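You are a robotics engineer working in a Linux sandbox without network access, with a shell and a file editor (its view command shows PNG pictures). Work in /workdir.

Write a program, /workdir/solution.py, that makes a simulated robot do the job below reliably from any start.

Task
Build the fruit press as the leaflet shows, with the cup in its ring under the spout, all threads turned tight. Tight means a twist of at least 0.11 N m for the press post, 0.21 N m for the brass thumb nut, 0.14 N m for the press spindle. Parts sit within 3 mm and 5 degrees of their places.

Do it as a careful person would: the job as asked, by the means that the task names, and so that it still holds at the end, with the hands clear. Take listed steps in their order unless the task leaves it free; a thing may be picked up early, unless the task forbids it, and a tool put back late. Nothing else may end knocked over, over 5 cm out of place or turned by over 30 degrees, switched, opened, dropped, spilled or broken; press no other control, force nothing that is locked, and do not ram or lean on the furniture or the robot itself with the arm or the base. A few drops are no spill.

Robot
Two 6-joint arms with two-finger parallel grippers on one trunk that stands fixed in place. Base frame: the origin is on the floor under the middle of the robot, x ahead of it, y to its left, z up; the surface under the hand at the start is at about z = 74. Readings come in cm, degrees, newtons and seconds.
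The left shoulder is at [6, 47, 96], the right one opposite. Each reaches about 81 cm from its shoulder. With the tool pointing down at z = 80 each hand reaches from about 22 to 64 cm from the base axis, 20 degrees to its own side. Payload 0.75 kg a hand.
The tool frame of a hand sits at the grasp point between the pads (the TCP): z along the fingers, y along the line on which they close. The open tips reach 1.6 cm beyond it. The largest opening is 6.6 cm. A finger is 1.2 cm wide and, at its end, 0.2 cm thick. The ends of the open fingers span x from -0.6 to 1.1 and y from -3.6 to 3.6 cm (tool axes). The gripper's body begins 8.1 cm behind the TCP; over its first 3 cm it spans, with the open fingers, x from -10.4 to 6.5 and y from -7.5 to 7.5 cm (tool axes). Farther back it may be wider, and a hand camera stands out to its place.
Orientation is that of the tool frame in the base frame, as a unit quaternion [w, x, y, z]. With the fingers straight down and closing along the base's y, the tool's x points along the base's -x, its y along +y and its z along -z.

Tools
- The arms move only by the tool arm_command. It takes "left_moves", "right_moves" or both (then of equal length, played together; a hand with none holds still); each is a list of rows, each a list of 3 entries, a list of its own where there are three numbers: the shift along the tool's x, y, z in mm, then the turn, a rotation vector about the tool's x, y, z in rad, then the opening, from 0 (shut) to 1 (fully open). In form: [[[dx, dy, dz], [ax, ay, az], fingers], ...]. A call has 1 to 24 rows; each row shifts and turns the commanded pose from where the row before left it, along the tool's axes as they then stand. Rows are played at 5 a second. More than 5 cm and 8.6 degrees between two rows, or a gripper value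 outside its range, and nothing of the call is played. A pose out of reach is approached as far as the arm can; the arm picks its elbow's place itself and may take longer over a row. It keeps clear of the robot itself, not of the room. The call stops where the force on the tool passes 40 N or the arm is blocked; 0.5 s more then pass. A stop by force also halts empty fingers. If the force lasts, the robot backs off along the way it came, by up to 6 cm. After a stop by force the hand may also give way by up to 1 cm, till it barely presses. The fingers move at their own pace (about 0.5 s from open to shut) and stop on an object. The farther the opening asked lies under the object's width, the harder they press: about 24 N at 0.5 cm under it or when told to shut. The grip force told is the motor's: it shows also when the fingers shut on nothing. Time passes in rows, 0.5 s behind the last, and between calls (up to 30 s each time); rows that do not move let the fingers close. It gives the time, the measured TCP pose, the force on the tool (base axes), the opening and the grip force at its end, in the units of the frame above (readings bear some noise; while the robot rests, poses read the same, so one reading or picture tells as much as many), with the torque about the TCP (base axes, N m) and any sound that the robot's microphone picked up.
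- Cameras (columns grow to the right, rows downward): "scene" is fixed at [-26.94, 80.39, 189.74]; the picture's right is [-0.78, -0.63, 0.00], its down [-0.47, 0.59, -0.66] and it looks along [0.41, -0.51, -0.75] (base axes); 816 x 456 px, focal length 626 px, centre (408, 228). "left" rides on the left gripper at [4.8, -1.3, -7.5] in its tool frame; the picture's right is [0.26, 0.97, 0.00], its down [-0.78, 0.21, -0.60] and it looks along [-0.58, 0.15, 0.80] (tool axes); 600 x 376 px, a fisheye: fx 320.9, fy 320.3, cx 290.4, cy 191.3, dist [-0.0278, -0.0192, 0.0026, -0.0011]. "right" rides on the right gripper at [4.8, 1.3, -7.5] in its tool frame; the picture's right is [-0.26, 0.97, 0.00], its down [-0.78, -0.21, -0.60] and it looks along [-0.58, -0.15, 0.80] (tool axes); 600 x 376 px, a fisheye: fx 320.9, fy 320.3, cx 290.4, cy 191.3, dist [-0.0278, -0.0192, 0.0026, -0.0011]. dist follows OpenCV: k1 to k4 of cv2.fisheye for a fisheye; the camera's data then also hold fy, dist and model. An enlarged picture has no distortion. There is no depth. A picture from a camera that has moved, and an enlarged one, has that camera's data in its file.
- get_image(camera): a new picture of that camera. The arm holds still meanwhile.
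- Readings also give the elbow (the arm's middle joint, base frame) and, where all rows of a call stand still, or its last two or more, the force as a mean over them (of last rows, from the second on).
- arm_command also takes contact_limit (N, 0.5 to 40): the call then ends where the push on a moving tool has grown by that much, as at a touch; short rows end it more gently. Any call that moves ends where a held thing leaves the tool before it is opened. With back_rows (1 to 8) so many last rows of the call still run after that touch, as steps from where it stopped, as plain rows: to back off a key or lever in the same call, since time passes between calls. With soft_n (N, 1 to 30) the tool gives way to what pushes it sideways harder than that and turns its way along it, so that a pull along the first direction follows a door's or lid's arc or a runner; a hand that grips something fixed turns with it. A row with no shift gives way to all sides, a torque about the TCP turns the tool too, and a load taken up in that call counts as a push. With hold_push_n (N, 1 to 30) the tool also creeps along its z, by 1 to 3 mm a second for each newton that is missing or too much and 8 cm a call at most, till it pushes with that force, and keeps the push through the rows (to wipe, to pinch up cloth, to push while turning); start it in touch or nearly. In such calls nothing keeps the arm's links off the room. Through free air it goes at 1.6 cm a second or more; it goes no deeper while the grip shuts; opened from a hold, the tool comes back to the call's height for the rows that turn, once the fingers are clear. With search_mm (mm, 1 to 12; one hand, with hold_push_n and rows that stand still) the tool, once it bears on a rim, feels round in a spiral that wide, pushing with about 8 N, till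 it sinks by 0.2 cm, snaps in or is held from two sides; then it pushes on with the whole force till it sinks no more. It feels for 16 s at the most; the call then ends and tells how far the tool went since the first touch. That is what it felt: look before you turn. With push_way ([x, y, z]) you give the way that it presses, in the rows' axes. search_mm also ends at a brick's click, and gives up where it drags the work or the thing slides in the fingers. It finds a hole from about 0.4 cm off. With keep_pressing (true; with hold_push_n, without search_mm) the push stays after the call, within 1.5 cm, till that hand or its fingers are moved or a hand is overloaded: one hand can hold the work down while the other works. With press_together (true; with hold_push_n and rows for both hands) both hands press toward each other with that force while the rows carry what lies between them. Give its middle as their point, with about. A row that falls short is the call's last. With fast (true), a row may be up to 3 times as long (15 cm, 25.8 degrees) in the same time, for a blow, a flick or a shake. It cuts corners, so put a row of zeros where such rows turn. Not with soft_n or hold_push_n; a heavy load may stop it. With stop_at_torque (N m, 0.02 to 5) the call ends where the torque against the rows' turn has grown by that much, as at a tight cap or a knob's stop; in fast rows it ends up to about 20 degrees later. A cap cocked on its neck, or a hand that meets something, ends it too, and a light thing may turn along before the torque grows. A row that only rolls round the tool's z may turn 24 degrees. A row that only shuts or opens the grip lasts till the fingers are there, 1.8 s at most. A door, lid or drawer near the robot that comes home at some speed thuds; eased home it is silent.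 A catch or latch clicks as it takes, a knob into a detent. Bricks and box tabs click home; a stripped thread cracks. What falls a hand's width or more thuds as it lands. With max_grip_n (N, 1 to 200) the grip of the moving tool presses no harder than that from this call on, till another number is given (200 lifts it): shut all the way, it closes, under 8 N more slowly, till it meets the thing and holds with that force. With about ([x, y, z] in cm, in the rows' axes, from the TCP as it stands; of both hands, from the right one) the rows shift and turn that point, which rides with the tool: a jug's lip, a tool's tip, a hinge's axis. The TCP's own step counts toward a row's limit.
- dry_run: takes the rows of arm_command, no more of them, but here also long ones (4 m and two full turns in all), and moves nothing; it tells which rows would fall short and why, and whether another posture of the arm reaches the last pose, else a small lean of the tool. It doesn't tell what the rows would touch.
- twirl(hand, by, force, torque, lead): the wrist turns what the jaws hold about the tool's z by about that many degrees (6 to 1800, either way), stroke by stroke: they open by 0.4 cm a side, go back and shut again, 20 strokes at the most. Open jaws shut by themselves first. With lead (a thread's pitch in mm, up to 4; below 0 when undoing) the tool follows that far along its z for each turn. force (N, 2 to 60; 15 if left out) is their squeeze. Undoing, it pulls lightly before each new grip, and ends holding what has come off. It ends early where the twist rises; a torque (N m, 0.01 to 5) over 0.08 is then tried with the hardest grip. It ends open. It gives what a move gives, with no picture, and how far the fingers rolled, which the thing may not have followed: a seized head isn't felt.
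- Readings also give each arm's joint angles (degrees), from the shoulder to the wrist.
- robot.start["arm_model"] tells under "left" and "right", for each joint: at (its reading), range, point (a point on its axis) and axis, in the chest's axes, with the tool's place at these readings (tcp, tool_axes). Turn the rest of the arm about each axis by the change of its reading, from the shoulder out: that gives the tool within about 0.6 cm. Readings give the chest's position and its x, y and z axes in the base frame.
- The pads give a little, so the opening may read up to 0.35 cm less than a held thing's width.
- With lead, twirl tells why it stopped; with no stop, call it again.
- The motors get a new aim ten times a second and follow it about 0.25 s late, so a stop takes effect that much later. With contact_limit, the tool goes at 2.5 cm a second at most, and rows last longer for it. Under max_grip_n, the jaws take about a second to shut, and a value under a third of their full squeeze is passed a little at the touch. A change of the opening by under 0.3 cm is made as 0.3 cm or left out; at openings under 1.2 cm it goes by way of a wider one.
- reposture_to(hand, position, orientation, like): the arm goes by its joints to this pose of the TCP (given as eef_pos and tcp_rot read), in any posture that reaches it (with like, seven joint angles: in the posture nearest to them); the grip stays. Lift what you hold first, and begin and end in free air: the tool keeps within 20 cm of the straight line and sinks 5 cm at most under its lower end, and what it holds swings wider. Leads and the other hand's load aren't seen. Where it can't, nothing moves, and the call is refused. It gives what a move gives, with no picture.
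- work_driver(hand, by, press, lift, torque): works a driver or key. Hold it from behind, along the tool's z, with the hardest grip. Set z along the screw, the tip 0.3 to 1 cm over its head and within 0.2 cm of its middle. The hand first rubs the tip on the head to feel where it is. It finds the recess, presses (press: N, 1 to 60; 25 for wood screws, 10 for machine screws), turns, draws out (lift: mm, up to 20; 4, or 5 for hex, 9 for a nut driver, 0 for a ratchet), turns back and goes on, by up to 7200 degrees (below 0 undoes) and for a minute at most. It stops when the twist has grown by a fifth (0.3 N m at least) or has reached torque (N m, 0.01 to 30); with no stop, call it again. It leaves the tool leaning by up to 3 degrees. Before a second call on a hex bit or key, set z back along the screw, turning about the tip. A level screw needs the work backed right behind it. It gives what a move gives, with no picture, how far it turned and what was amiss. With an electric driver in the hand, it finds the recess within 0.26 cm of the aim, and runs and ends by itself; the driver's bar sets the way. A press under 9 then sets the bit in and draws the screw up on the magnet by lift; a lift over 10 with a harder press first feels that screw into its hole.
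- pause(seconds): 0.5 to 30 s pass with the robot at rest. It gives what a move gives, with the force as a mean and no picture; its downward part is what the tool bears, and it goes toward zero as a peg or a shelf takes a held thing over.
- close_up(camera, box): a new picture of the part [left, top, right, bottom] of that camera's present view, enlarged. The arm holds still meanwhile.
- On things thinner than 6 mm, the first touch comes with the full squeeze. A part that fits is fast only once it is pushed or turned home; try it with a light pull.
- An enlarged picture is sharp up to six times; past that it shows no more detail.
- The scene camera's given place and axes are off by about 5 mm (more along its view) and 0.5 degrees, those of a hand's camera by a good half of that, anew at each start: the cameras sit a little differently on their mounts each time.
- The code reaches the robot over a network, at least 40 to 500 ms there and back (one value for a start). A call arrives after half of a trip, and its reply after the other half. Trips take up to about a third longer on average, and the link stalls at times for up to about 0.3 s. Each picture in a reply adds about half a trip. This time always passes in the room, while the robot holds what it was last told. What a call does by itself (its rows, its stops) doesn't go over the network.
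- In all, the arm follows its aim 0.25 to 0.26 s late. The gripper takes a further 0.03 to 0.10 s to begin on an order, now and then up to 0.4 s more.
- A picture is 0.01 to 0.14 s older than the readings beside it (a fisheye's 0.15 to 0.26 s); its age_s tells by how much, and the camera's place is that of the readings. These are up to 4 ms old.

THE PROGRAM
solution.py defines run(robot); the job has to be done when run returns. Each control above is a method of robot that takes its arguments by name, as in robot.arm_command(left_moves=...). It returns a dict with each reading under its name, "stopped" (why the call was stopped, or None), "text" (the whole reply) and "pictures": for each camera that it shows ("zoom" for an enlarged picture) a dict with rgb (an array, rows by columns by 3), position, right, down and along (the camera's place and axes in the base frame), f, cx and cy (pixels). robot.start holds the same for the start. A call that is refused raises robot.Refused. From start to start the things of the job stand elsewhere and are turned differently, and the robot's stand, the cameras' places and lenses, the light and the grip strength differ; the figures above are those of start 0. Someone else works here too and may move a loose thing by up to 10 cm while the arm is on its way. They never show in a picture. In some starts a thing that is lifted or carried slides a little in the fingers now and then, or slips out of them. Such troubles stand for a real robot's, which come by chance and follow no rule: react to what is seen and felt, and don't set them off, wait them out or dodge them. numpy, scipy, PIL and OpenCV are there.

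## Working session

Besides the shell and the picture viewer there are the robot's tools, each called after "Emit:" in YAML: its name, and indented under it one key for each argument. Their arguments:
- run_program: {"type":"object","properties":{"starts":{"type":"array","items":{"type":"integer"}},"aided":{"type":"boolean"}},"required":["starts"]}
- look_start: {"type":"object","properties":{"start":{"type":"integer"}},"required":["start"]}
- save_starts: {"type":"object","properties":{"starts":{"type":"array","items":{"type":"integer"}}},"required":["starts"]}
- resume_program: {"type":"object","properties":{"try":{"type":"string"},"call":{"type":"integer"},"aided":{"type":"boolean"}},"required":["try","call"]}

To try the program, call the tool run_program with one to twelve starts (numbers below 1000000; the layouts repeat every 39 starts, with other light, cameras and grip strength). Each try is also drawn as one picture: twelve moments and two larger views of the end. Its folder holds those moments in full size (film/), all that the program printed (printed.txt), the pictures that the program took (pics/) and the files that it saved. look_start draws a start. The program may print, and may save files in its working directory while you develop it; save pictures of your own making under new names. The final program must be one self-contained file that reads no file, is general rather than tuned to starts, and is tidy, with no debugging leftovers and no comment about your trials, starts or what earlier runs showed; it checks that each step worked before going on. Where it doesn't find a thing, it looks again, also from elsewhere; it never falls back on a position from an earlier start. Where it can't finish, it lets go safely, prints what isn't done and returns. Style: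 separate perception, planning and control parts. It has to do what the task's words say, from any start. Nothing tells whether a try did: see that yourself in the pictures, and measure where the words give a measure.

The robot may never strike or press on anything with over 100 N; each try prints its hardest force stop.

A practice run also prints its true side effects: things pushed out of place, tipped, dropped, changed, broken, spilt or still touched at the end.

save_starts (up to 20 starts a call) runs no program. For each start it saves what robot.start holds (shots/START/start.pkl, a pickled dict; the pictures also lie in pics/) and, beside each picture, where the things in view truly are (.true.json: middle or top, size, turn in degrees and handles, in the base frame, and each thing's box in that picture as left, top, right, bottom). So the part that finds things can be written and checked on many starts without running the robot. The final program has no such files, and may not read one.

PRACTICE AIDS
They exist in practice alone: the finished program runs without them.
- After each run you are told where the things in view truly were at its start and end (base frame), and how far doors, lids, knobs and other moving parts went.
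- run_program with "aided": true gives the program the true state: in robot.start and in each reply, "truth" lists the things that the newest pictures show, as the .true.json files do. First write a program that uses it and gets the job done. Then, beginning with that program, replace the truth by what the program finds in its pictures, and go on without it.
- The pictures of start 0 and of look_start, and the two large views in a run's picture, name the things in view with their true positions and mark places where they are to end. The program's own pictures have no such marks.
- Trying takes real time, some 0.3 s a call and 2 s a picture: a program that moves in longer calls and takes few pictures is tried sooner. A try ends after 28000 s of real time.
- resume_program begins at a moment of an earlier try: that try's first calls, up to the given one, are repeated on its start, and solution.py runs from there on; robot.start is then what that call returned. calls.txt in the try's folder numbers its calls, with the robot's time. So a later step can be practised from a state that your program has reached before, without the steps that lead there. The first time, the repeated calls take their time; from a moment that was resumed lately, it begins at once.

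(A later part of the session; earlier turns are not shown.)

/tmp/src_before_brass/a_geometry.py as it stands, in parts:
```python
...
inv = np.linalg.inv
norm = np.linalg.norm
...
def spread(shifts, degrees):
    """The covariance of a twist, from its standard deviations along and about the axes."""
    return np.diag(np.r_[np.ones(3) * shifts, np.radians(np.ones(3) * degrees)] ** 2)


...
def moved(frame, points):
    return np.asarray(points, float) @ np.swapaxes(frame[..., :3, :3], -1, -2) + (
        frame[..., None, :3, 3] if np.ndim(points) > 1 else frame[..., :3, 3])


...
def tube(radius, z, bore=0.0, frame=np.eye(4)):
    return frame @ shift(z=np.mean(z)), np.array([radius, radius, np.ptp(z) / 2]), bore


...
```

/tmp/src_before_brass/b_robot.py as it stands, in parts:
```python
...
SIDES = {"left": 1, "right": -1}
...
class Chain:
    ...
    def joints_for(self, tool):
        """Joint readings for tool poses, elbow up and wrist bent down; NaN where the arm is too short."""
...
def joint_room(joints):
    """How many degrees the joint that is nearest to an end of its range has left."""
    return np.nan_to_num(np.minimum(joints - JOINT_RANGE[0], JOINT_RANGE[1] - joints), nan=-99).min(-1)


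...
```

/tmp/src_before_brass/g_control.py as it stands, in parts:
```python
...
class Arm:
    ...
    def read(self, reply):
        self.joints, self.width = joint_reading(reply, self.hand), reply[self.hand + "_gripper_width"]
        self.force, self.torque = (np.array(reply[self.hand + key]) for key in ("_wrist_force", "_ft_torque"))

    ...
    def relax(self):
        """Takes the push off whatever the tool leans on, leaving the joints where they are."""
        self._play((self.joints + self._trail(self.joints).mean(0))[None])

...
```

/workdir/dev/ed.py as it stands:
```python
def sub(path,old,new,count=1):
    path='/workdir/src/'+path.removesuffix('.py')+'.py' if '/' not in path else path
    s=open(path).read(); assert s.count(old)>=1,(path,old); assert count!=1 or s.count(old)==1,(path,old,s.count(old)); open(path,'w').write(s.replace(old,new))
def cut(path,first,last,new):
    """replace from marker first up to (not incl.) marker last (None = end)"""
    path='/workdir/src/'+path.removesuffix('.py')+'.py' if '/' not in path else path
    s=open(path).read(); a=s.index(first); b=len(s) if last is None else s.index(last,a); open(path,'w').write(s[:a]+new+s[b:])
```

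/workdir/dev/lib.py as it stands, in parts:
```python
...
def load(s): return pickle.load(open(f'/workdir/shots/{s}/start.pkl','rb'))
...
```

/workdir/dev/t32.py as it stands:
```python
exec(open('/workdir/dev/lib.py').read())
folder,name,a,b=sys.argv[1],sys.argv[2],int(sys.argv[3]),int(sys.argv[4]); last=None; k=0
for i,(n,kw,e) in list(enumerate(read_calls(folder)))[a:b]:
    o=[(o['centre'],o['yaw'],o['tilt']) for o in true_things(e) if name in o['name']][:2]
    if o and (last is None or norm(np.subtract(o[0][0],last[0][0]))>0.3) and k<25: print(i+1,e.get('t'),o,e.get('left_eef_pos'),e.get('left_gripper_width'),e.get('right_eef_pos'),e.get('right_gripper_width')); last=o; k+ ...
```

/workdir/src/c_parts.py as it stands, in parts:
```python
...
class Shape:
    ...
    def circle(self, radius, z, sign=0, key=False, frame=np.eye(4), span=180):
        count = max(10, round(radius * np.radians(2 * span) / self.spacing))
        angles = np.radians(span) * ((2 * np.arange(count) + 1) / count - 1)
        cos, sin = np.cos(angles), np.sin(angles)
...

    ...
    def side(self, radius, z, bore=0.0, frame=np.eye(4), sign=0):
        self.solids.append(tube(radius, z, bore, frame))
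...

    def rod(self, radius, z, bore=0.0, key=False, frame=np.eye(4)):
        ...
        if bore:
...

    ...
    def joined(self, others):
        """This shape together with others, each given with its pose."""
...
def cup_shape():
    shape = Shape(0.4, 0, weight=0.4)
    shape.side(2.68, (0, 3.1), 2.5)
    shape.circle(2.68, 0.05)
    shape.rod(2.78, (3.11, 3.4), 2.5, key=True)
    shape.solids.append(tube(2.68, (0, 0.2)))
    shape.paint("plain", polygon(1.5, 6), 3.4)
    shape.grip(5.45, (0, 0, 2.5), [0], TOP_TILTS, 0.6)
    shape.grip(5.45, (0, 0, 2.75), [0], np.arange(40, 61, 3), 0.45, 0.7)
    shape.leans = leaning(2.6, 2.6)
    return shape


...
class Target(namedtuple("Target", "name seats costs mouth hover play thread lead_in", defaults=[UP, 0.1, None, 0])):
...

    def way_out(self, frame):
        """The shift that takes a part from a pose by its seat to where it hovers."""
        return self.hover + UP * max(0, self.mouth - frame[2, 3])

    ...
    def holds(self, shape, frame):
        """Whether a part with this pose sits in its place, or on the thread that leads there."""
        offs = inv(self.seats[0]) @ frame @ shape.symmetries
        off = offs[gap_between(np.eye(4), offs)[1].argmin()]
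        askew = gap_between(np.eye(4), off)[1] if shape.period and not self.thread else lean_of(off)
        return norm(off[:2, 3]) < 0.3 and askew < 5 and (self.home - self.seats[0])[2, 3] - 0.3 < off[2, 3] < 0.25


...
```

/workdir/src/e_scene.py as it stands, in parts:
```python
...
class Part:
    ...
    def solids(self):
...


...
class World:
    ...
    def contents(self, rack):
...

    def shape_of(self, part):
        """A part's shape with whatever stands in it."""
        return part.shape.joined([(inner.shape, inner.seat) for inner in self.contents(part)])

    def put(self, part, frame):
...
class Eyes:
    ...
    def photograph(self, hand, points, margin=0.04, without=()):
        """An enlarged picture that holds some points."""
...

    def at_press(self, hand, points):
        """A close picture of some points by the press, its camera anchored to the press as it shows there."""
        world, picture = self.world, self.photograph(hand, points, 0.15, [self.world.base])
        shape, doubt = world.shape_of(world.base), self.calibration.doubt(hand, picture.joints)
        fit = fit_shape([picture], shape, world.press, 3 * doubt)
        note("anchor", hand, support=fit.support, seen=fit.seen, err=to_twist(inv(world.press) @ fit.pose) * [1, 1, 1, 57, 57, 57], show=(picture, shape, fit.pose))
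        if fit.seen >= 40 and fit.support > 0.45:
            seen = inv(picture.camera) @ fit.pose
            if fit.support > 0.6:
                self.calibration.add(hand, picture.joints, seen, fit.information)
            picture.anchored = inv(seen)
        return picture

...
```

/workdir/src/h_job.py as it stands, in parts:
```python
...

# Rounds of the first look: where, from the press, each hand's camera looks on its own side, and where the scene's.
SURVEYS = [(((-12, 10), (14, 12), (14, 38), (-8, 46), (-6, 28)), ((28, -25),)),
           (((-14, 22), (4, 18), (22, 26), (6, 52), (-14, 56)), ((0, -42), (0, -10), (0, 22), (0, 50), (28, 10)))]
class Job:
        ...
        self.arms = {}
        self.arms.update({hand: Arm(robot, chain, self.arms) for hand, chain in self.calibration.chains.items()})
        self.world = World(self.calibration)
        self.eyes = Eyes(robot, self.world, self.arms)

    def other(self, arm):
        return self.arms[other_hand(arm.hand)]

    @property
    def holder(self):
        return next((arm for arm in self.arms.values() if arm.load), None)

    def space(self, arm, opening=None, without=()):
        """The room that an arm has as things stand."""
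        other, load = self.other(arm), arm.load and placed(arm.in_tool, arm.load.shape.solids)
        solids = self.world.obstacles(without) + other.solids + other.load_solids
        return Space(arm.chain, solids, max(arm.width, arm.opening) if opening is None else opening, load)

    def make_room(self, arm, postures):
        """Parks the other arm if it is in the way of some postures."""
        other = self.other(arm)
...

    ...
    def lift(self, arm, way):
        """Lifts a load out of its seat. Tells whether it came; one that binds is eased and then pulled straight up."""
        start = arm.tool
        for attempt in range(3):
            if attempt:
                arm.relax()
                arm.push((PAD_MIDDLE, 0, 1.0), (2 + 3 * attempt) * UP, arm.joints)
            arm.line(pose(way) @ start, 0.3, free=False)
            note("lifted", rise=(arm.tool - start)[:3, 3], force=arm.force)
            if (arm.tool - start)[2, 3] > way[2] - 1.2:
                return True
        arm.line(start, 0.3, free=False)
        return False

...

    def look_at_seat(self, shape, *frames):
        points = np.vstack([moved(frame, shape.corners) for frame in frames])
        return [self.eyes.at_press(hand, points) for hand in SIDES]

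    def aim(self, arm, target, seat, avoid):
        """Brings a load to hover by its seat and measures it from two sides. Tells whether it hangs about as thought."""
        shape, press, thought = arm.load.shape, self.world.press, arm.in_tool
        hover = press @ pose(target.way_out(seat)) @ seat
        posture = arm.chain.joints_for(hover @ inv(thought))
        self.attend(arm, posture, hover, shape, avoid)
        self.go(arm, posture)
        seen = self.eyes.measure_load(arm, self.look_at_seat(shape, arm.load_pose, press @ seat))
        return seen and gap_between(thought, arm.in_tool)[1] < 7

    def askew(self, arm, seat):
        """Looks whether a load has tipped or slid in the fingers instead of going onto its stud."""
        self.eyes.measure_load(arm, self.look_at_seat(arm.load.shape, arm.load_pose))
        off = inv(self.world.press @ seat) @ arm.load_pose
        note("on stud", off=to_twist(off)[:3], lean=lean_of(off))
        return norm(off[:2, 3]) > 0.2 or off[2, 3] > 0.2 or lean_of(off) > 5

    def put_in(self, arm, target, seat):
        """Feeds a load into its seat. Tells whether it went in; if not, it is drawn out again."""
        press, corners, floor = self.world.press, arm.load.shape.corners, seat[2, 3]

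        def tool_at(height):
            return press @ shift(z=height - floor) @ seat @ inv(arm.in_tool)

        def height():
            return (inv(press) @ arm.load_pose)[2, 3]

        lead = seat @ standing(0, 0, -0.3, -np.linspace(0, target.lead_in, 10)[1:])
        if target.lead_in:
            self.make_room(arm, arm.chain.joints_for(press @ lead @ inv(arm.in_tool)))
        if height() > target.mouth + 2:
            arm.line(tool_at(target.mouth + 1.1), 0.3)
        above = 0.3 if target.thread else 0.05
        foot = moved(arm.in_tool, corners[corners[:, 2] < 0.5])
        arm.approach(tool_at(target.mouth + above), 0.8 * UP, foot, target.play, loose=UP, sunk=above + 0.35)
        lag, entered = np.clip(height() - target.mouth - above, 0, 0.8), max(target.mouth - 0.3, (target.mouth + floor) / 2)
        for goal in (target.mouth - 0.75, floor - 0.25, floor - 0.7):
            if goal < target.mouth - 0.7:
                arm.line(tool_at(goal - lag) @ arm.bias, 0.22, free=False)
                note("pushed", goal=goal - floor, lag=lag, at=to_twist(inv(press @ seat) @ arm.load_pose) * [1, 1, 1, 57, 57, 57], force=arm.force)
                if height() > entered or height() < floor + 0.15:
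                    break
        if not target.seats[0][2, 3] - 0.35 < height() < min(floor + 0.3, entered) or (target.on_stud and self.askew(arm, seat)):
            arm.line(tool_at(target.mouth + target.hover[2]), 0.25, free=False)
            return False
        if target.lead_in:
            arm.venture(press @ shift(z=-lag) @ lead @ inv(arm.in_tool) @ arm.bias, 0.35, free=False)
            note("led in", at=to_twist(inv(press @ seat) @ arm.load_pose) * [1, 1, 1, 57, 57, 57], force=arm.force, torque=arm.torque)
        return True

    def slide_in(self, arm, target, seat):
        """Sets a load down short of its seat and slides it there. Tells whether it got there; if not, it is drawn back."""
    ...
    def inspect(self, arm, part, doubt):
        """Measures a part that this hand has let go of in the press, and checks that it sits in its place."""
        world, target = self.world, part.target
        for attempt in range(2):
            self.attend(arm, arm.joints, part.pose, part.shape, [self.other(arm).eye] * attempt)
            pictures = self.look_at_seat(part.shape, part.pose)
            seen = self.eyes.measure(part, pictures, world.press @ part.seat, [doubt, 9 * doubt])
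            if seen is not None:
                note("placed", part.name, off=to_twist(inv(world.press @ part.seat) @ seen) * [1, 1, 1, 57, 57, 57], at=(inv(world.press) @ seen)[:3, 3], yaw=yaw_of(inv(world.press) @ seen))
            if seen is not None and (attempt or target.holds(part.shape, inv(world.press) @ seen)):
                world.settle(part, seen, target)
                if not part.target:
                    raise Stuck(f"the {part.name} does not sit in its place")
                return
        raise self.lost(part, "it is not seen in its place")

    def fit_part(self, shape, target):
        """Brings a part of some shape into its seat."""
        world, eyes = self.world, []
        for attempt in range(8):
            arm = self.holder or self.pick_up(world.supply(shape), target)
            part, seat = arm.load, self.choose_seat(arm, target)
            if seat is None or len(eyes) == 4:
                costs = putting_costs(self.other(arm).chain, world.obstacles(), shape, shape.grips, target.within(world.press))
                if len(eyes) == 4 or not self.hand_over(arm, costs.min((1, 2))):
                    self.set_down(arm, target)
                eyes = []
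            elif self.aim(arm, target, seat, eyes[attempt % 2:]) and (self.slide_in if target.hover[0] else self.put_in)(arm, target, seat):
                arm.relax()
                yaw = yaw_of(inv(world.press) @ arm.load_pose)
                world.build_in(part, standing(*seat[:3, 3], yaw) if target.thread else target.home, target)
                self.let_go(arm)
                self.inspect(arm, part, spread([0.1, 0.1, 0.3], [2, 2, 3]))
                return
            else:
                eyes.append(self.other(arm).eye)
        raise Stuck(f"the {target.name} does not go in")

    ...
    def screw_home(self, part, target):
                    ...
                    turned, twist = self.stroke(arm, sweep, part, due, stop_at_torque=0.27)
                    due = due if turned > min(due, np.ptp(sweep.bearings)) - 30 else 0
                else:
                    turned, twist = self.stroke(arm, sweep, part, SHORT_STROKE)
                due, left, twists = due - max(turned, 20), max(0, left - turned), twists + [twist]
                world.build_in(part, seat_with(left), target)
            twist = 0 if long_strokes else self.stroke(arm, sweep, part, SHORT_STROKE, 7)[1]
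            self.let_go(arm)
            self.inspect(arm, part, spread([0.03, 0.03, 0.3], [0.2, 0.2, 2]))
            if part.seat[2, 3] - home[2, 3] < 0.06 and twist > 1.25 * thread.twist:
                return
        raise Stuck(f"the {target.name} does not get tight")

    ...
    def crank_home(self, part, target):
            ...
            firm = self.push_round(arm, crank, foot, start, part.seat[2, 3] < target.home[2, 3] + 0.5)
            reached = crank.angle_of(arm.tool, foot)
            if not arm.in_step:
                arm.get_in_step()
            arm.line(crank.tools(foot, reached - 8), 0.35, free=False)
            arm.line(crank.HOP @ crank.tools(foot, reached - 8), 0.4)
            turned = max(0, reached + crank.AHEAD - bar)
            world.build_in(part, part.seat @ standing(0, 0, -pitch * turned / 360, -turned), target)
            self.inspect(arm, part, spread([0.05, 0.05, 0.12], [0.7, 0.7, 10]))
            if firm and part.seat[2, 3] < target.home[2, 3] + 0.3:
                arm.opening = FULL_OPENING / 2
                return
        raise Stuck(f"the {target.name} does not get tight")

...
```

View /tmp/m.png

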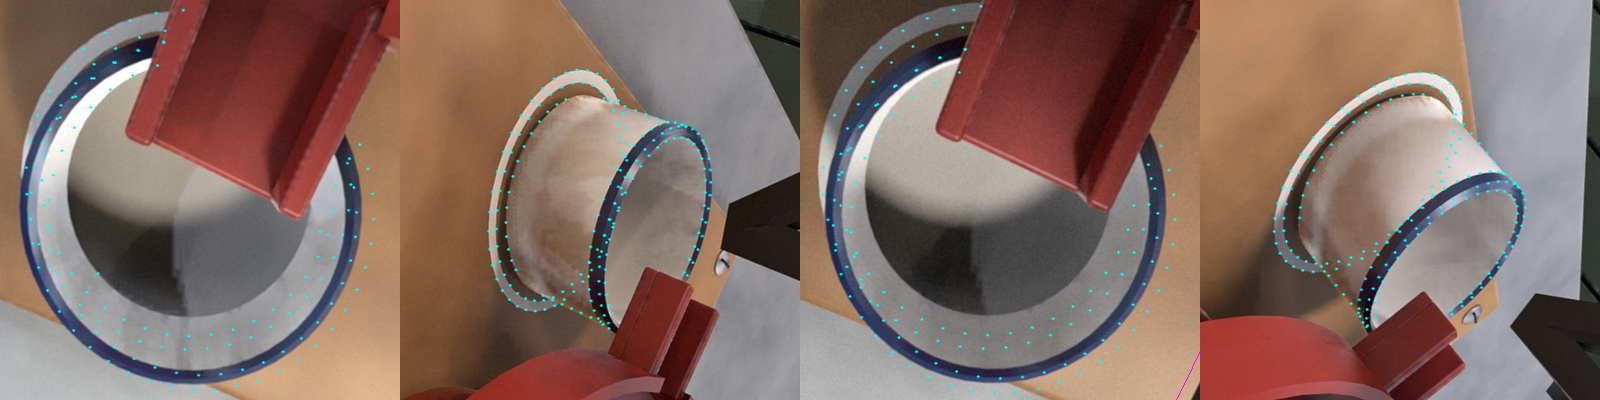

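```bash
cd /workdir; export OMP_NUM_THREADS=1 OPENBLAS_NUM_THREADS=1; cat > /tmp/e1.py <<'EOF'
exec(open('/workdir/dev/ed.py').read())
sub('c_parts','''    shape.side(2.68, (0, 3.1), 2.5)
    shape.circle(2.68, 0.05)
    shape.rod(2.78, (3.11, 3.4), 2.5, key=True)
    shape.solids.append(tube(2.68, (0, 0.2)))
''','''    shape.side(2.72, (0.3, 3.06), 2.52)
    shape.circle(2.59, 0.14)
    shape.rod(2.8, (3.06, 3.4), 2.52, key=True)
    shape.solids.append(tube(2.59, (0, 0.3)))
''')
sub('e_scene','''    def shape_of(self, part):
        """A part's shape with whatever stands in it."""
        return part.shape.joined([(inner.shape, inner.seat) for inner in self.contents(part)])
''','''    def shape_of(self, part, without=None):
        """A part's shape with whatever stands in it."""
        return part.shape.joined([(inner.shape, inner.seat) for inner in self.contents(part) if inner is not without])
''')
sub('e_scene','''    def at_press(self, hand, points):
        """A close picture of some points by the press, its camera anchored to the press as it shows there."""
        world, picture = self.world, self.photograph(hand, points, 0.15, [self.world.base])
        shape, doubt = world.shape_of(world.base), self.calibration.doubt(hand, picture.joints)
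''','''    def at_press(self, hand, part, points):
        """A close picture of a part by the press, its camera anchored to the rest of the press as it shows there."""
        world, picture = self.world, self.photograph(hand, points, 0.15, [self.world.base])
        shape, doubt = world.shape_of(world.base, part), self.calibration.doubt(hand, picture.joints)
        picture.hiders += part.solids
''')
sub('h_job','''    def look_at_seat(self, shape, *frames):
        points = np.vstack([moved(frame, shape.corners) for frame in frames])
        return [self.eyes.at_press(hand, points) for hand in SIDES]
''','''    def look_at_seat(self, part, *frames):
        points = np.vstack([moved(frame, part.shape.corners) for frame in frames])
        return [self.eyes.at_press(hand, part, points) for hand in SIDES]
''')
sub('h_job','self.look_at_seat(shape, arm.load_pose, press @ seat)','self.look_at_seat(arm.load, arm.load_pose, press @ seat)')
sub('h_job','self.look_at_seat(arm.load.shape, arm.load_pose)','self.look_at_seat(arm.load, arm.load_pose)')
sub('h_job','self.look_at_seat(part.shape, part.pose)','self.look_at_seat(part, part.pose)')
sub('h_job','''            self.make_room(arm, arm.chain.joints_for(press @ lead @ inv(arm.in_tool)))
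''','''            postures = arm.chain.joints_for(press @ lead @ inv(arm.in_tool))
            if joint_room(postures).min() < 2.5:
                return False
            self.make_room(arm, postures)
''')
sub('h_job','''        """Feeds a load into its seat. Tells whether it went in; if not, it is drawn out again."""''','''        """Feeds a load into its seat. Tells whether it went in; if not, it is drawn out again or was not tried."""''')
sub('h_job','''        arm.relax()
                yaw = yaw_of''','''        yaw = yaw_of''')
sub('h_job','''force=arm.force, torque=arm.torque)
        return True
''','''force=arm.force, torque=arm.torque)
        arm.relax()
        return True
''')
sub('h_job','self.inspect(arm, part, spread([0.1, 0.1, 0.3], [2, 2, 3]))','self.inspect(arm, part, ON_BOARD if target.slides else IN_SEAT)')
sub('h_job','self.slide_in if target.hover[0] else','self.slide_in if target.slides else')
sub('h_job','self.inspect(arm, part, spread([0.03, 0.03, 0.3], [0.2, 0.2, 2]))','self.inspect(arm, part, ON_STUD)')
sub('h_job','self.inspect(arm, part, spread([0.05, 0.05, 0.12], [0.7, 0.7, 10]))','self.inspect(arm, part, IN_BUSH)')
sub('h_job','''
# Rounds of the first look''','''
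# How far a part may be from where it was left.
IN_SEAT, ON_BOARD = spread([0.1, 0.1, 0.3], [2, 2, 3]), spread([0.25, 0.25, 0.05], [0.3, 0.3, 3])
ON_STUD, IN_BUSH = spread([0.03, 0.03, 0.3], [0.2, 0.2, 2]), spread([0.05, 0.05, 0.12], [0.7, 0.7, 10])

# Rounds of the first look''')
sub('c_parts','''    def way_out(self, frame):''','''    @property
    def slides(self):
        return bool(self.hover[0])

    def way_out(self, frame):''')
sub('c_parts','''        return norm(off[:2, 3]) < 0.3 and askew < 5 and (self.home - self.seats[0])[2, 3] - 0.3 < off[2, 3] < 0.25
''','''        centred = norm(off[:2, 3]) < (0.2 if self.slides else 0.3)
        return centred and askew < 5 and (self.home - self.seats[0])[2, 3] - 0.3 < off[2, 3] < 0.25
''')
EOF
python /tmp/e1.py; grep -n "relax" src/h_job.py | head
awk -F'[][]' '$2>=903 && $2<=945' runs/041_start12/notes.txt | grep "found\|search" | cut -c1-150 | tail -3; echo; awk -F'[][]' '($2>=903 && $2<=925) || ($2>=1088 && $2<=1096)' runs/041_start7/notes.txt | grep -v "\] anchor" | cut -c1-150; echo;  awk -F'[][]' '$2>=608 && $2<=643' runs/041_start21/notes.txt | grep -v "\] anchor" | cut -c1-150; python dev/t32.py runs/041_start21 yoke 600 645 | cut -c1-600
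```

```text
208:                arm.relax()
271:        arm.relax()
353:        arm.relax()
492:        arm.relax()
568:                arm.relax()
[932] search spindle supports=[0.05 0.05 0.05 0.06 0.55]
[932] found at=[87.07 27.05 73.88] yaw=-57.72 lean=81.60
[945] trouble the spindle has to be found again: it no longer lies where it did 

[906] locate spindle support=0.46 colour=0.95 seen=57 err=[ 0.27  0.02 -0.16  0.19 -2.09 -0.33]
[908] approach 0 off=0.12 miss=[0.09 0.07 0.03] force=[-1.3  2.6  1.2]
[909] closed spindle width=1.27 wanted=1.40 error=[ 0.1  -0.05 -0.05  0.27  0.01  0.02] grip=33.00
[910] lifted rise=[-0.01 -0.01  2.54] force=[-0.1 -0.1 -5. ]
[910] seat spindle cost=1.20 seat=6
[910] side view merit=33.22 stay=False sight=[ -6.04 -17.97  14.96] across=0.65
[913] trouble no free way for the left arm 
[913] seat spindle cost=1.20 seat=6
[913] side view merit=33.23 stay=False sight=[ -6.04 -17.97  14.96] across=0.65
[916] trouble no free way for the left arm 
[916] seat spindle cost=1.20 seat=6
[916] side view merit=33.21 stay=False sight=[ -6.04 -17.97  14.96] across=0.65
[924] measure spindle left support=0.64 seen=116 err=[-0.41  1.46  0.32 10.77  2.35  0.68]
[924] measure spindle right support=0.64 seen=116 err=[-0.41  1.46  0.32 10.77  2.35  0.68]
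[924] seat spindle cost=1.92 seat=6
[924] side view merit=32.45 stay=False sight=[  2.13 -18.84  14.96] across=0.78
[1089] measure spindle left support=0.57 seen=156 err=[ 0.01  0.02 -0.01  0.17 -0.1   4.45]
[1089] measure spindle right support=0.57 seen=156 err=[ 0.01  0.02 -0.01  0.17 -0.1   4.45]
[1089] placed spindle off=[ 0.01  0.02 -0.01  0.17 -0.1   4.45] at=[-0.02 -0.   16.89] yaw=89.23
[1089] DONE spindle 
[1089] pick cup left cost=0.04 gap=0.55 width=5.45 at=[0.  0.  2.5] tilt=9.78
[1092] locate cup support=0.91 colour=0.72 seen=99 err=[ 0.07  0.06 -0.16 -0.33  0.12  0.  ]
[1094] approach 0 off=0.06 miss=[ 0.02 -0.03 -0.04] force=[ 0.4 -0.1  0.8]
[1095] closed cup width=0.00 wanted=5.45 error=[ 0.02 -0.02  0.05 -0.27  0.11  0.07] grip=24.70
[1095] trouble the cup has to be found again: the fingers missed it 

[608] measure post 2 left support=0.90 seen=158 err=[ 0.    0.    0.01  0.05  0.01 -0.  ]
[608] measure post 2 right support=0.90 seen=158 err=[ 0.    0.    0.01  0.05  0.01 -0.  ]
[608] placed post 2 off=[ 0.    0.    0.01  0.05  0.01 -0.  ] at=[  0.   -10.8    6.99] yaw=0.00
[608] DONE rightpost 
[608] pick yoke right cost=3.84 gap=0.55 width=3.00 at=[-2.58  0.    0.96] tilt=49.98
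[613] locate yoke support=0.76 colour=0.00 seen=159 err=[ 0.04 -0.04 -0.01 -0.22  0.03  0.  ]
[613] trouble the yoke has to be found again: it is no longer where it was 
[620] search yoke supports=[0.8  0.79]
[620] found at=[ 33.54 -24.74  73.86] yaw=90.36 lean=0.74
[620] pick yoke right cost=4.26 gap=0.55 width=3.00 at=[-2.58  0.    0.96] tilt=50.02
[622] locate yoke support=0.75 colour=0.11 seen=200 err=[ 0.04 -0.02  0.07 -1.55 -0.07  0.11]
[622] trouble the yoke has to be found again: it is no longer where it was 
[629] search yoke supports=[0.81 0.77]
[629] found at=[ 33.57 -24.72  73.87] yaw=90.40 lean=1.47
[629] pick yoke right cost=4.38 gap=0.55 width=3.00 at=[-2.58  0.    0.96] tilt=50.09
[631] locate yoke support=0.78 colour=0.03 seen=201 err=[ 0.03  0.06  0.03 -1.75 -0.16  0.03]
[631] trouble the yoke has to be found again: it is no longer where it was 
[638] search yoke supports=[0.8  0.77]
[638] found at=[ 33.59 -24.77  73.85] yaw=90.37 lean=1.16
[638] pick yoke right cost=4.43 gap=0.55 width=3.00 at=[-2.57  0.    0.97] tilt=44.79
[641] locate yoke support=0.78 colour=1.00 seen=160 err=[ 0.11 -0.02  0.08 -0.68 -0.22  0.15]
[643] approach 0 off=0.26 miss=[ 0.25 -0.05 -0.03] force=[-0.6  0.3  2.8]
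601 1282.6 [([34.2, -24.7, 75.0], -89.0, 0)] [30.0, 41.07, 118.23] 2.81 [50.32, -5.42, 91.79] 1.72
```

```bash
cd /workdir && wc -l src/* && ls runs | tail -30
```

```text
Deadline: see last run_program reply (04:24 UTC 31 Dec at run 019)
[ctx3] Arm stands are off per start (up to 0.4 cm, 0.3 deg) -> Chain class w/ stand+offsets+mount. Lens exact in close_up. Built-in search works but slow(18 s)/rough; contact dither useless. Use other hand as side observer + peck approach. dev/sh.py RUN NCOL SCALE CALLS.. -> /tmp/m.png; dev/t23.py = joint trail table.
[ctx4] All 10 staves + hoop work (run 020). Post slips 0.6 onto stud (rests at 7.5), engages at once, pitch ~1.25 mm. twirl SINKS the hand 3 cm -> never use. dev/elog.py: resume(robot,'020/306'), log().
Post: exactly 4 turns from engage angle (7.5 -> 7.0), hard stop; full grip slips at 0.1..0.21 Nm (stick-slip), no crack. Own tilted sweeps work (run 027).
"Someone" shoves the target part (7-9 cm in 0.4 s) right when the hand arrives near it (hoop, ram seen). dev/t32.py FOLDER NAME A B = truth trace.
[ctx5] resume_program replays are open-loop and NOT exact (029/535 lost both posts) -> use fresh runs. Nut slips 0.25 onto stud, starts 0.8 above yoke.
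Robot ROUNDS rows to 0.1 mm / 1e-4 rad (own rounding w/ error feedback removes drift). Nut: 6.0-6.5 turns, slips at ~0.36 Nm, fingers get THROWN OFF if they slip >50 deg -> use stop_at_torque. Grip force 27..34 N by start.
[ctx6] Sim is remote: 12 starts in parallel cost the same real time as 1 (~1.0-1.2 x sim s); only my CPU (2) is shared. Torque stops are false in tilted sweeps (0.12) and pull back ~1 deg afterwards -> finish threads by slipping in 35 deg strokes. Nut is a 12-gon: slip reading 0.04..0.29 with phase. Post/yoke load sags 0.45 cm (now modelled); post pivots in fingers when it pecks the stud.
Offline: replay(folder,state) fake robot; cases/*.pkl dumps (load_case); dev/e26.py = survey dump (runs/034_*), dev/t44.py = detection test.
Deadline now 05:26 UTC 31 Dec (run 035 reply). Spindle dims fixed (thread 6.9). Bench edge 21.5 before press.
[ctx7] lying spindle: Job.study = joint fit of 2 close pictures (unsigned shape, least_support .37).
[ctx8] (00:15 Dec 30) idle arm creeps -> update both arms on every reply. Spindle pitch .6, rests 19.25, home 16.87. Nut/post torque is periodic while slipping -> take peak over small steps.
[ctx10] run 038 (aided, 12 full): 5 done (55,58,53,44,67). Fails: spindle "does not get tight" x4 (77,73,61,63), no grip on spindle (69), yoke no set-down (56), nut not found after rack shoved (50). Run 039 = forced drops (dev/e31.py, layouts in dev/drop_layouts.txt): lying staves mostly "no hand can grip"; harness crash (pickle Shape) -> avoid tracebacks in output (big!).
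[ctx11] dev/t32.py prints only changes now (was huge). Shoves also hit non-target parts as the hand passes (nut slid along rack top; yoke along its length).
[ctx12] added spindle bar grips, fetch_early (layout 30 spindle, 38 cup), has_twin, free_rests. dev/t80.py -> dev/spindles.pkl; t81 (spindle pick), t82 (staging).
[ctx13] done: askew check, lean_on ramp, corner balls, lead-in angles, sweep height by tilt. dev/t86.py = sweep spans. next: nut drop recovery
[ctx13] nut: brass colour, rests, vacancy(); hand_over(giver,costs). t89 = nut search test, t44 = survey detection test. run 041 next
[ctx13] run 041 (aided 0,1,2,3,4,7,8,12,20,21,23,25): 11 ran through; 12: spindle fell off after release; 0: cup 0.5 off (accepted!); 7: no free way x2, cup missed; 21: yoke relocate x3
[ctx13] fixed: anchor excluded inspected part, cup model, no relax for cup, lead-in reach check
   185 src/a_geometry.py
   123 src/b_robot.py
   445 src/c_parts.py
   313 src/d_vision.py
   360 src/e_scene.py
   397 src/f_planning.py
   240 src/g_control.py
   610 src/h_job.py
  2673 total
039_start80
039_start81
039_start86
039_start88
039_start91
039_start98
040_start10
040_start13
040_start15
040_start18
040_start27
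040_start30
040_start31
040_start32
040_start37
040_start38
040_start6
040_start9
041_start0
041_start1
041_start12
041_start2
041_start20
041_start21
041_start23
041_start25
041_start3
041_start4
041_start7
041_start8
```

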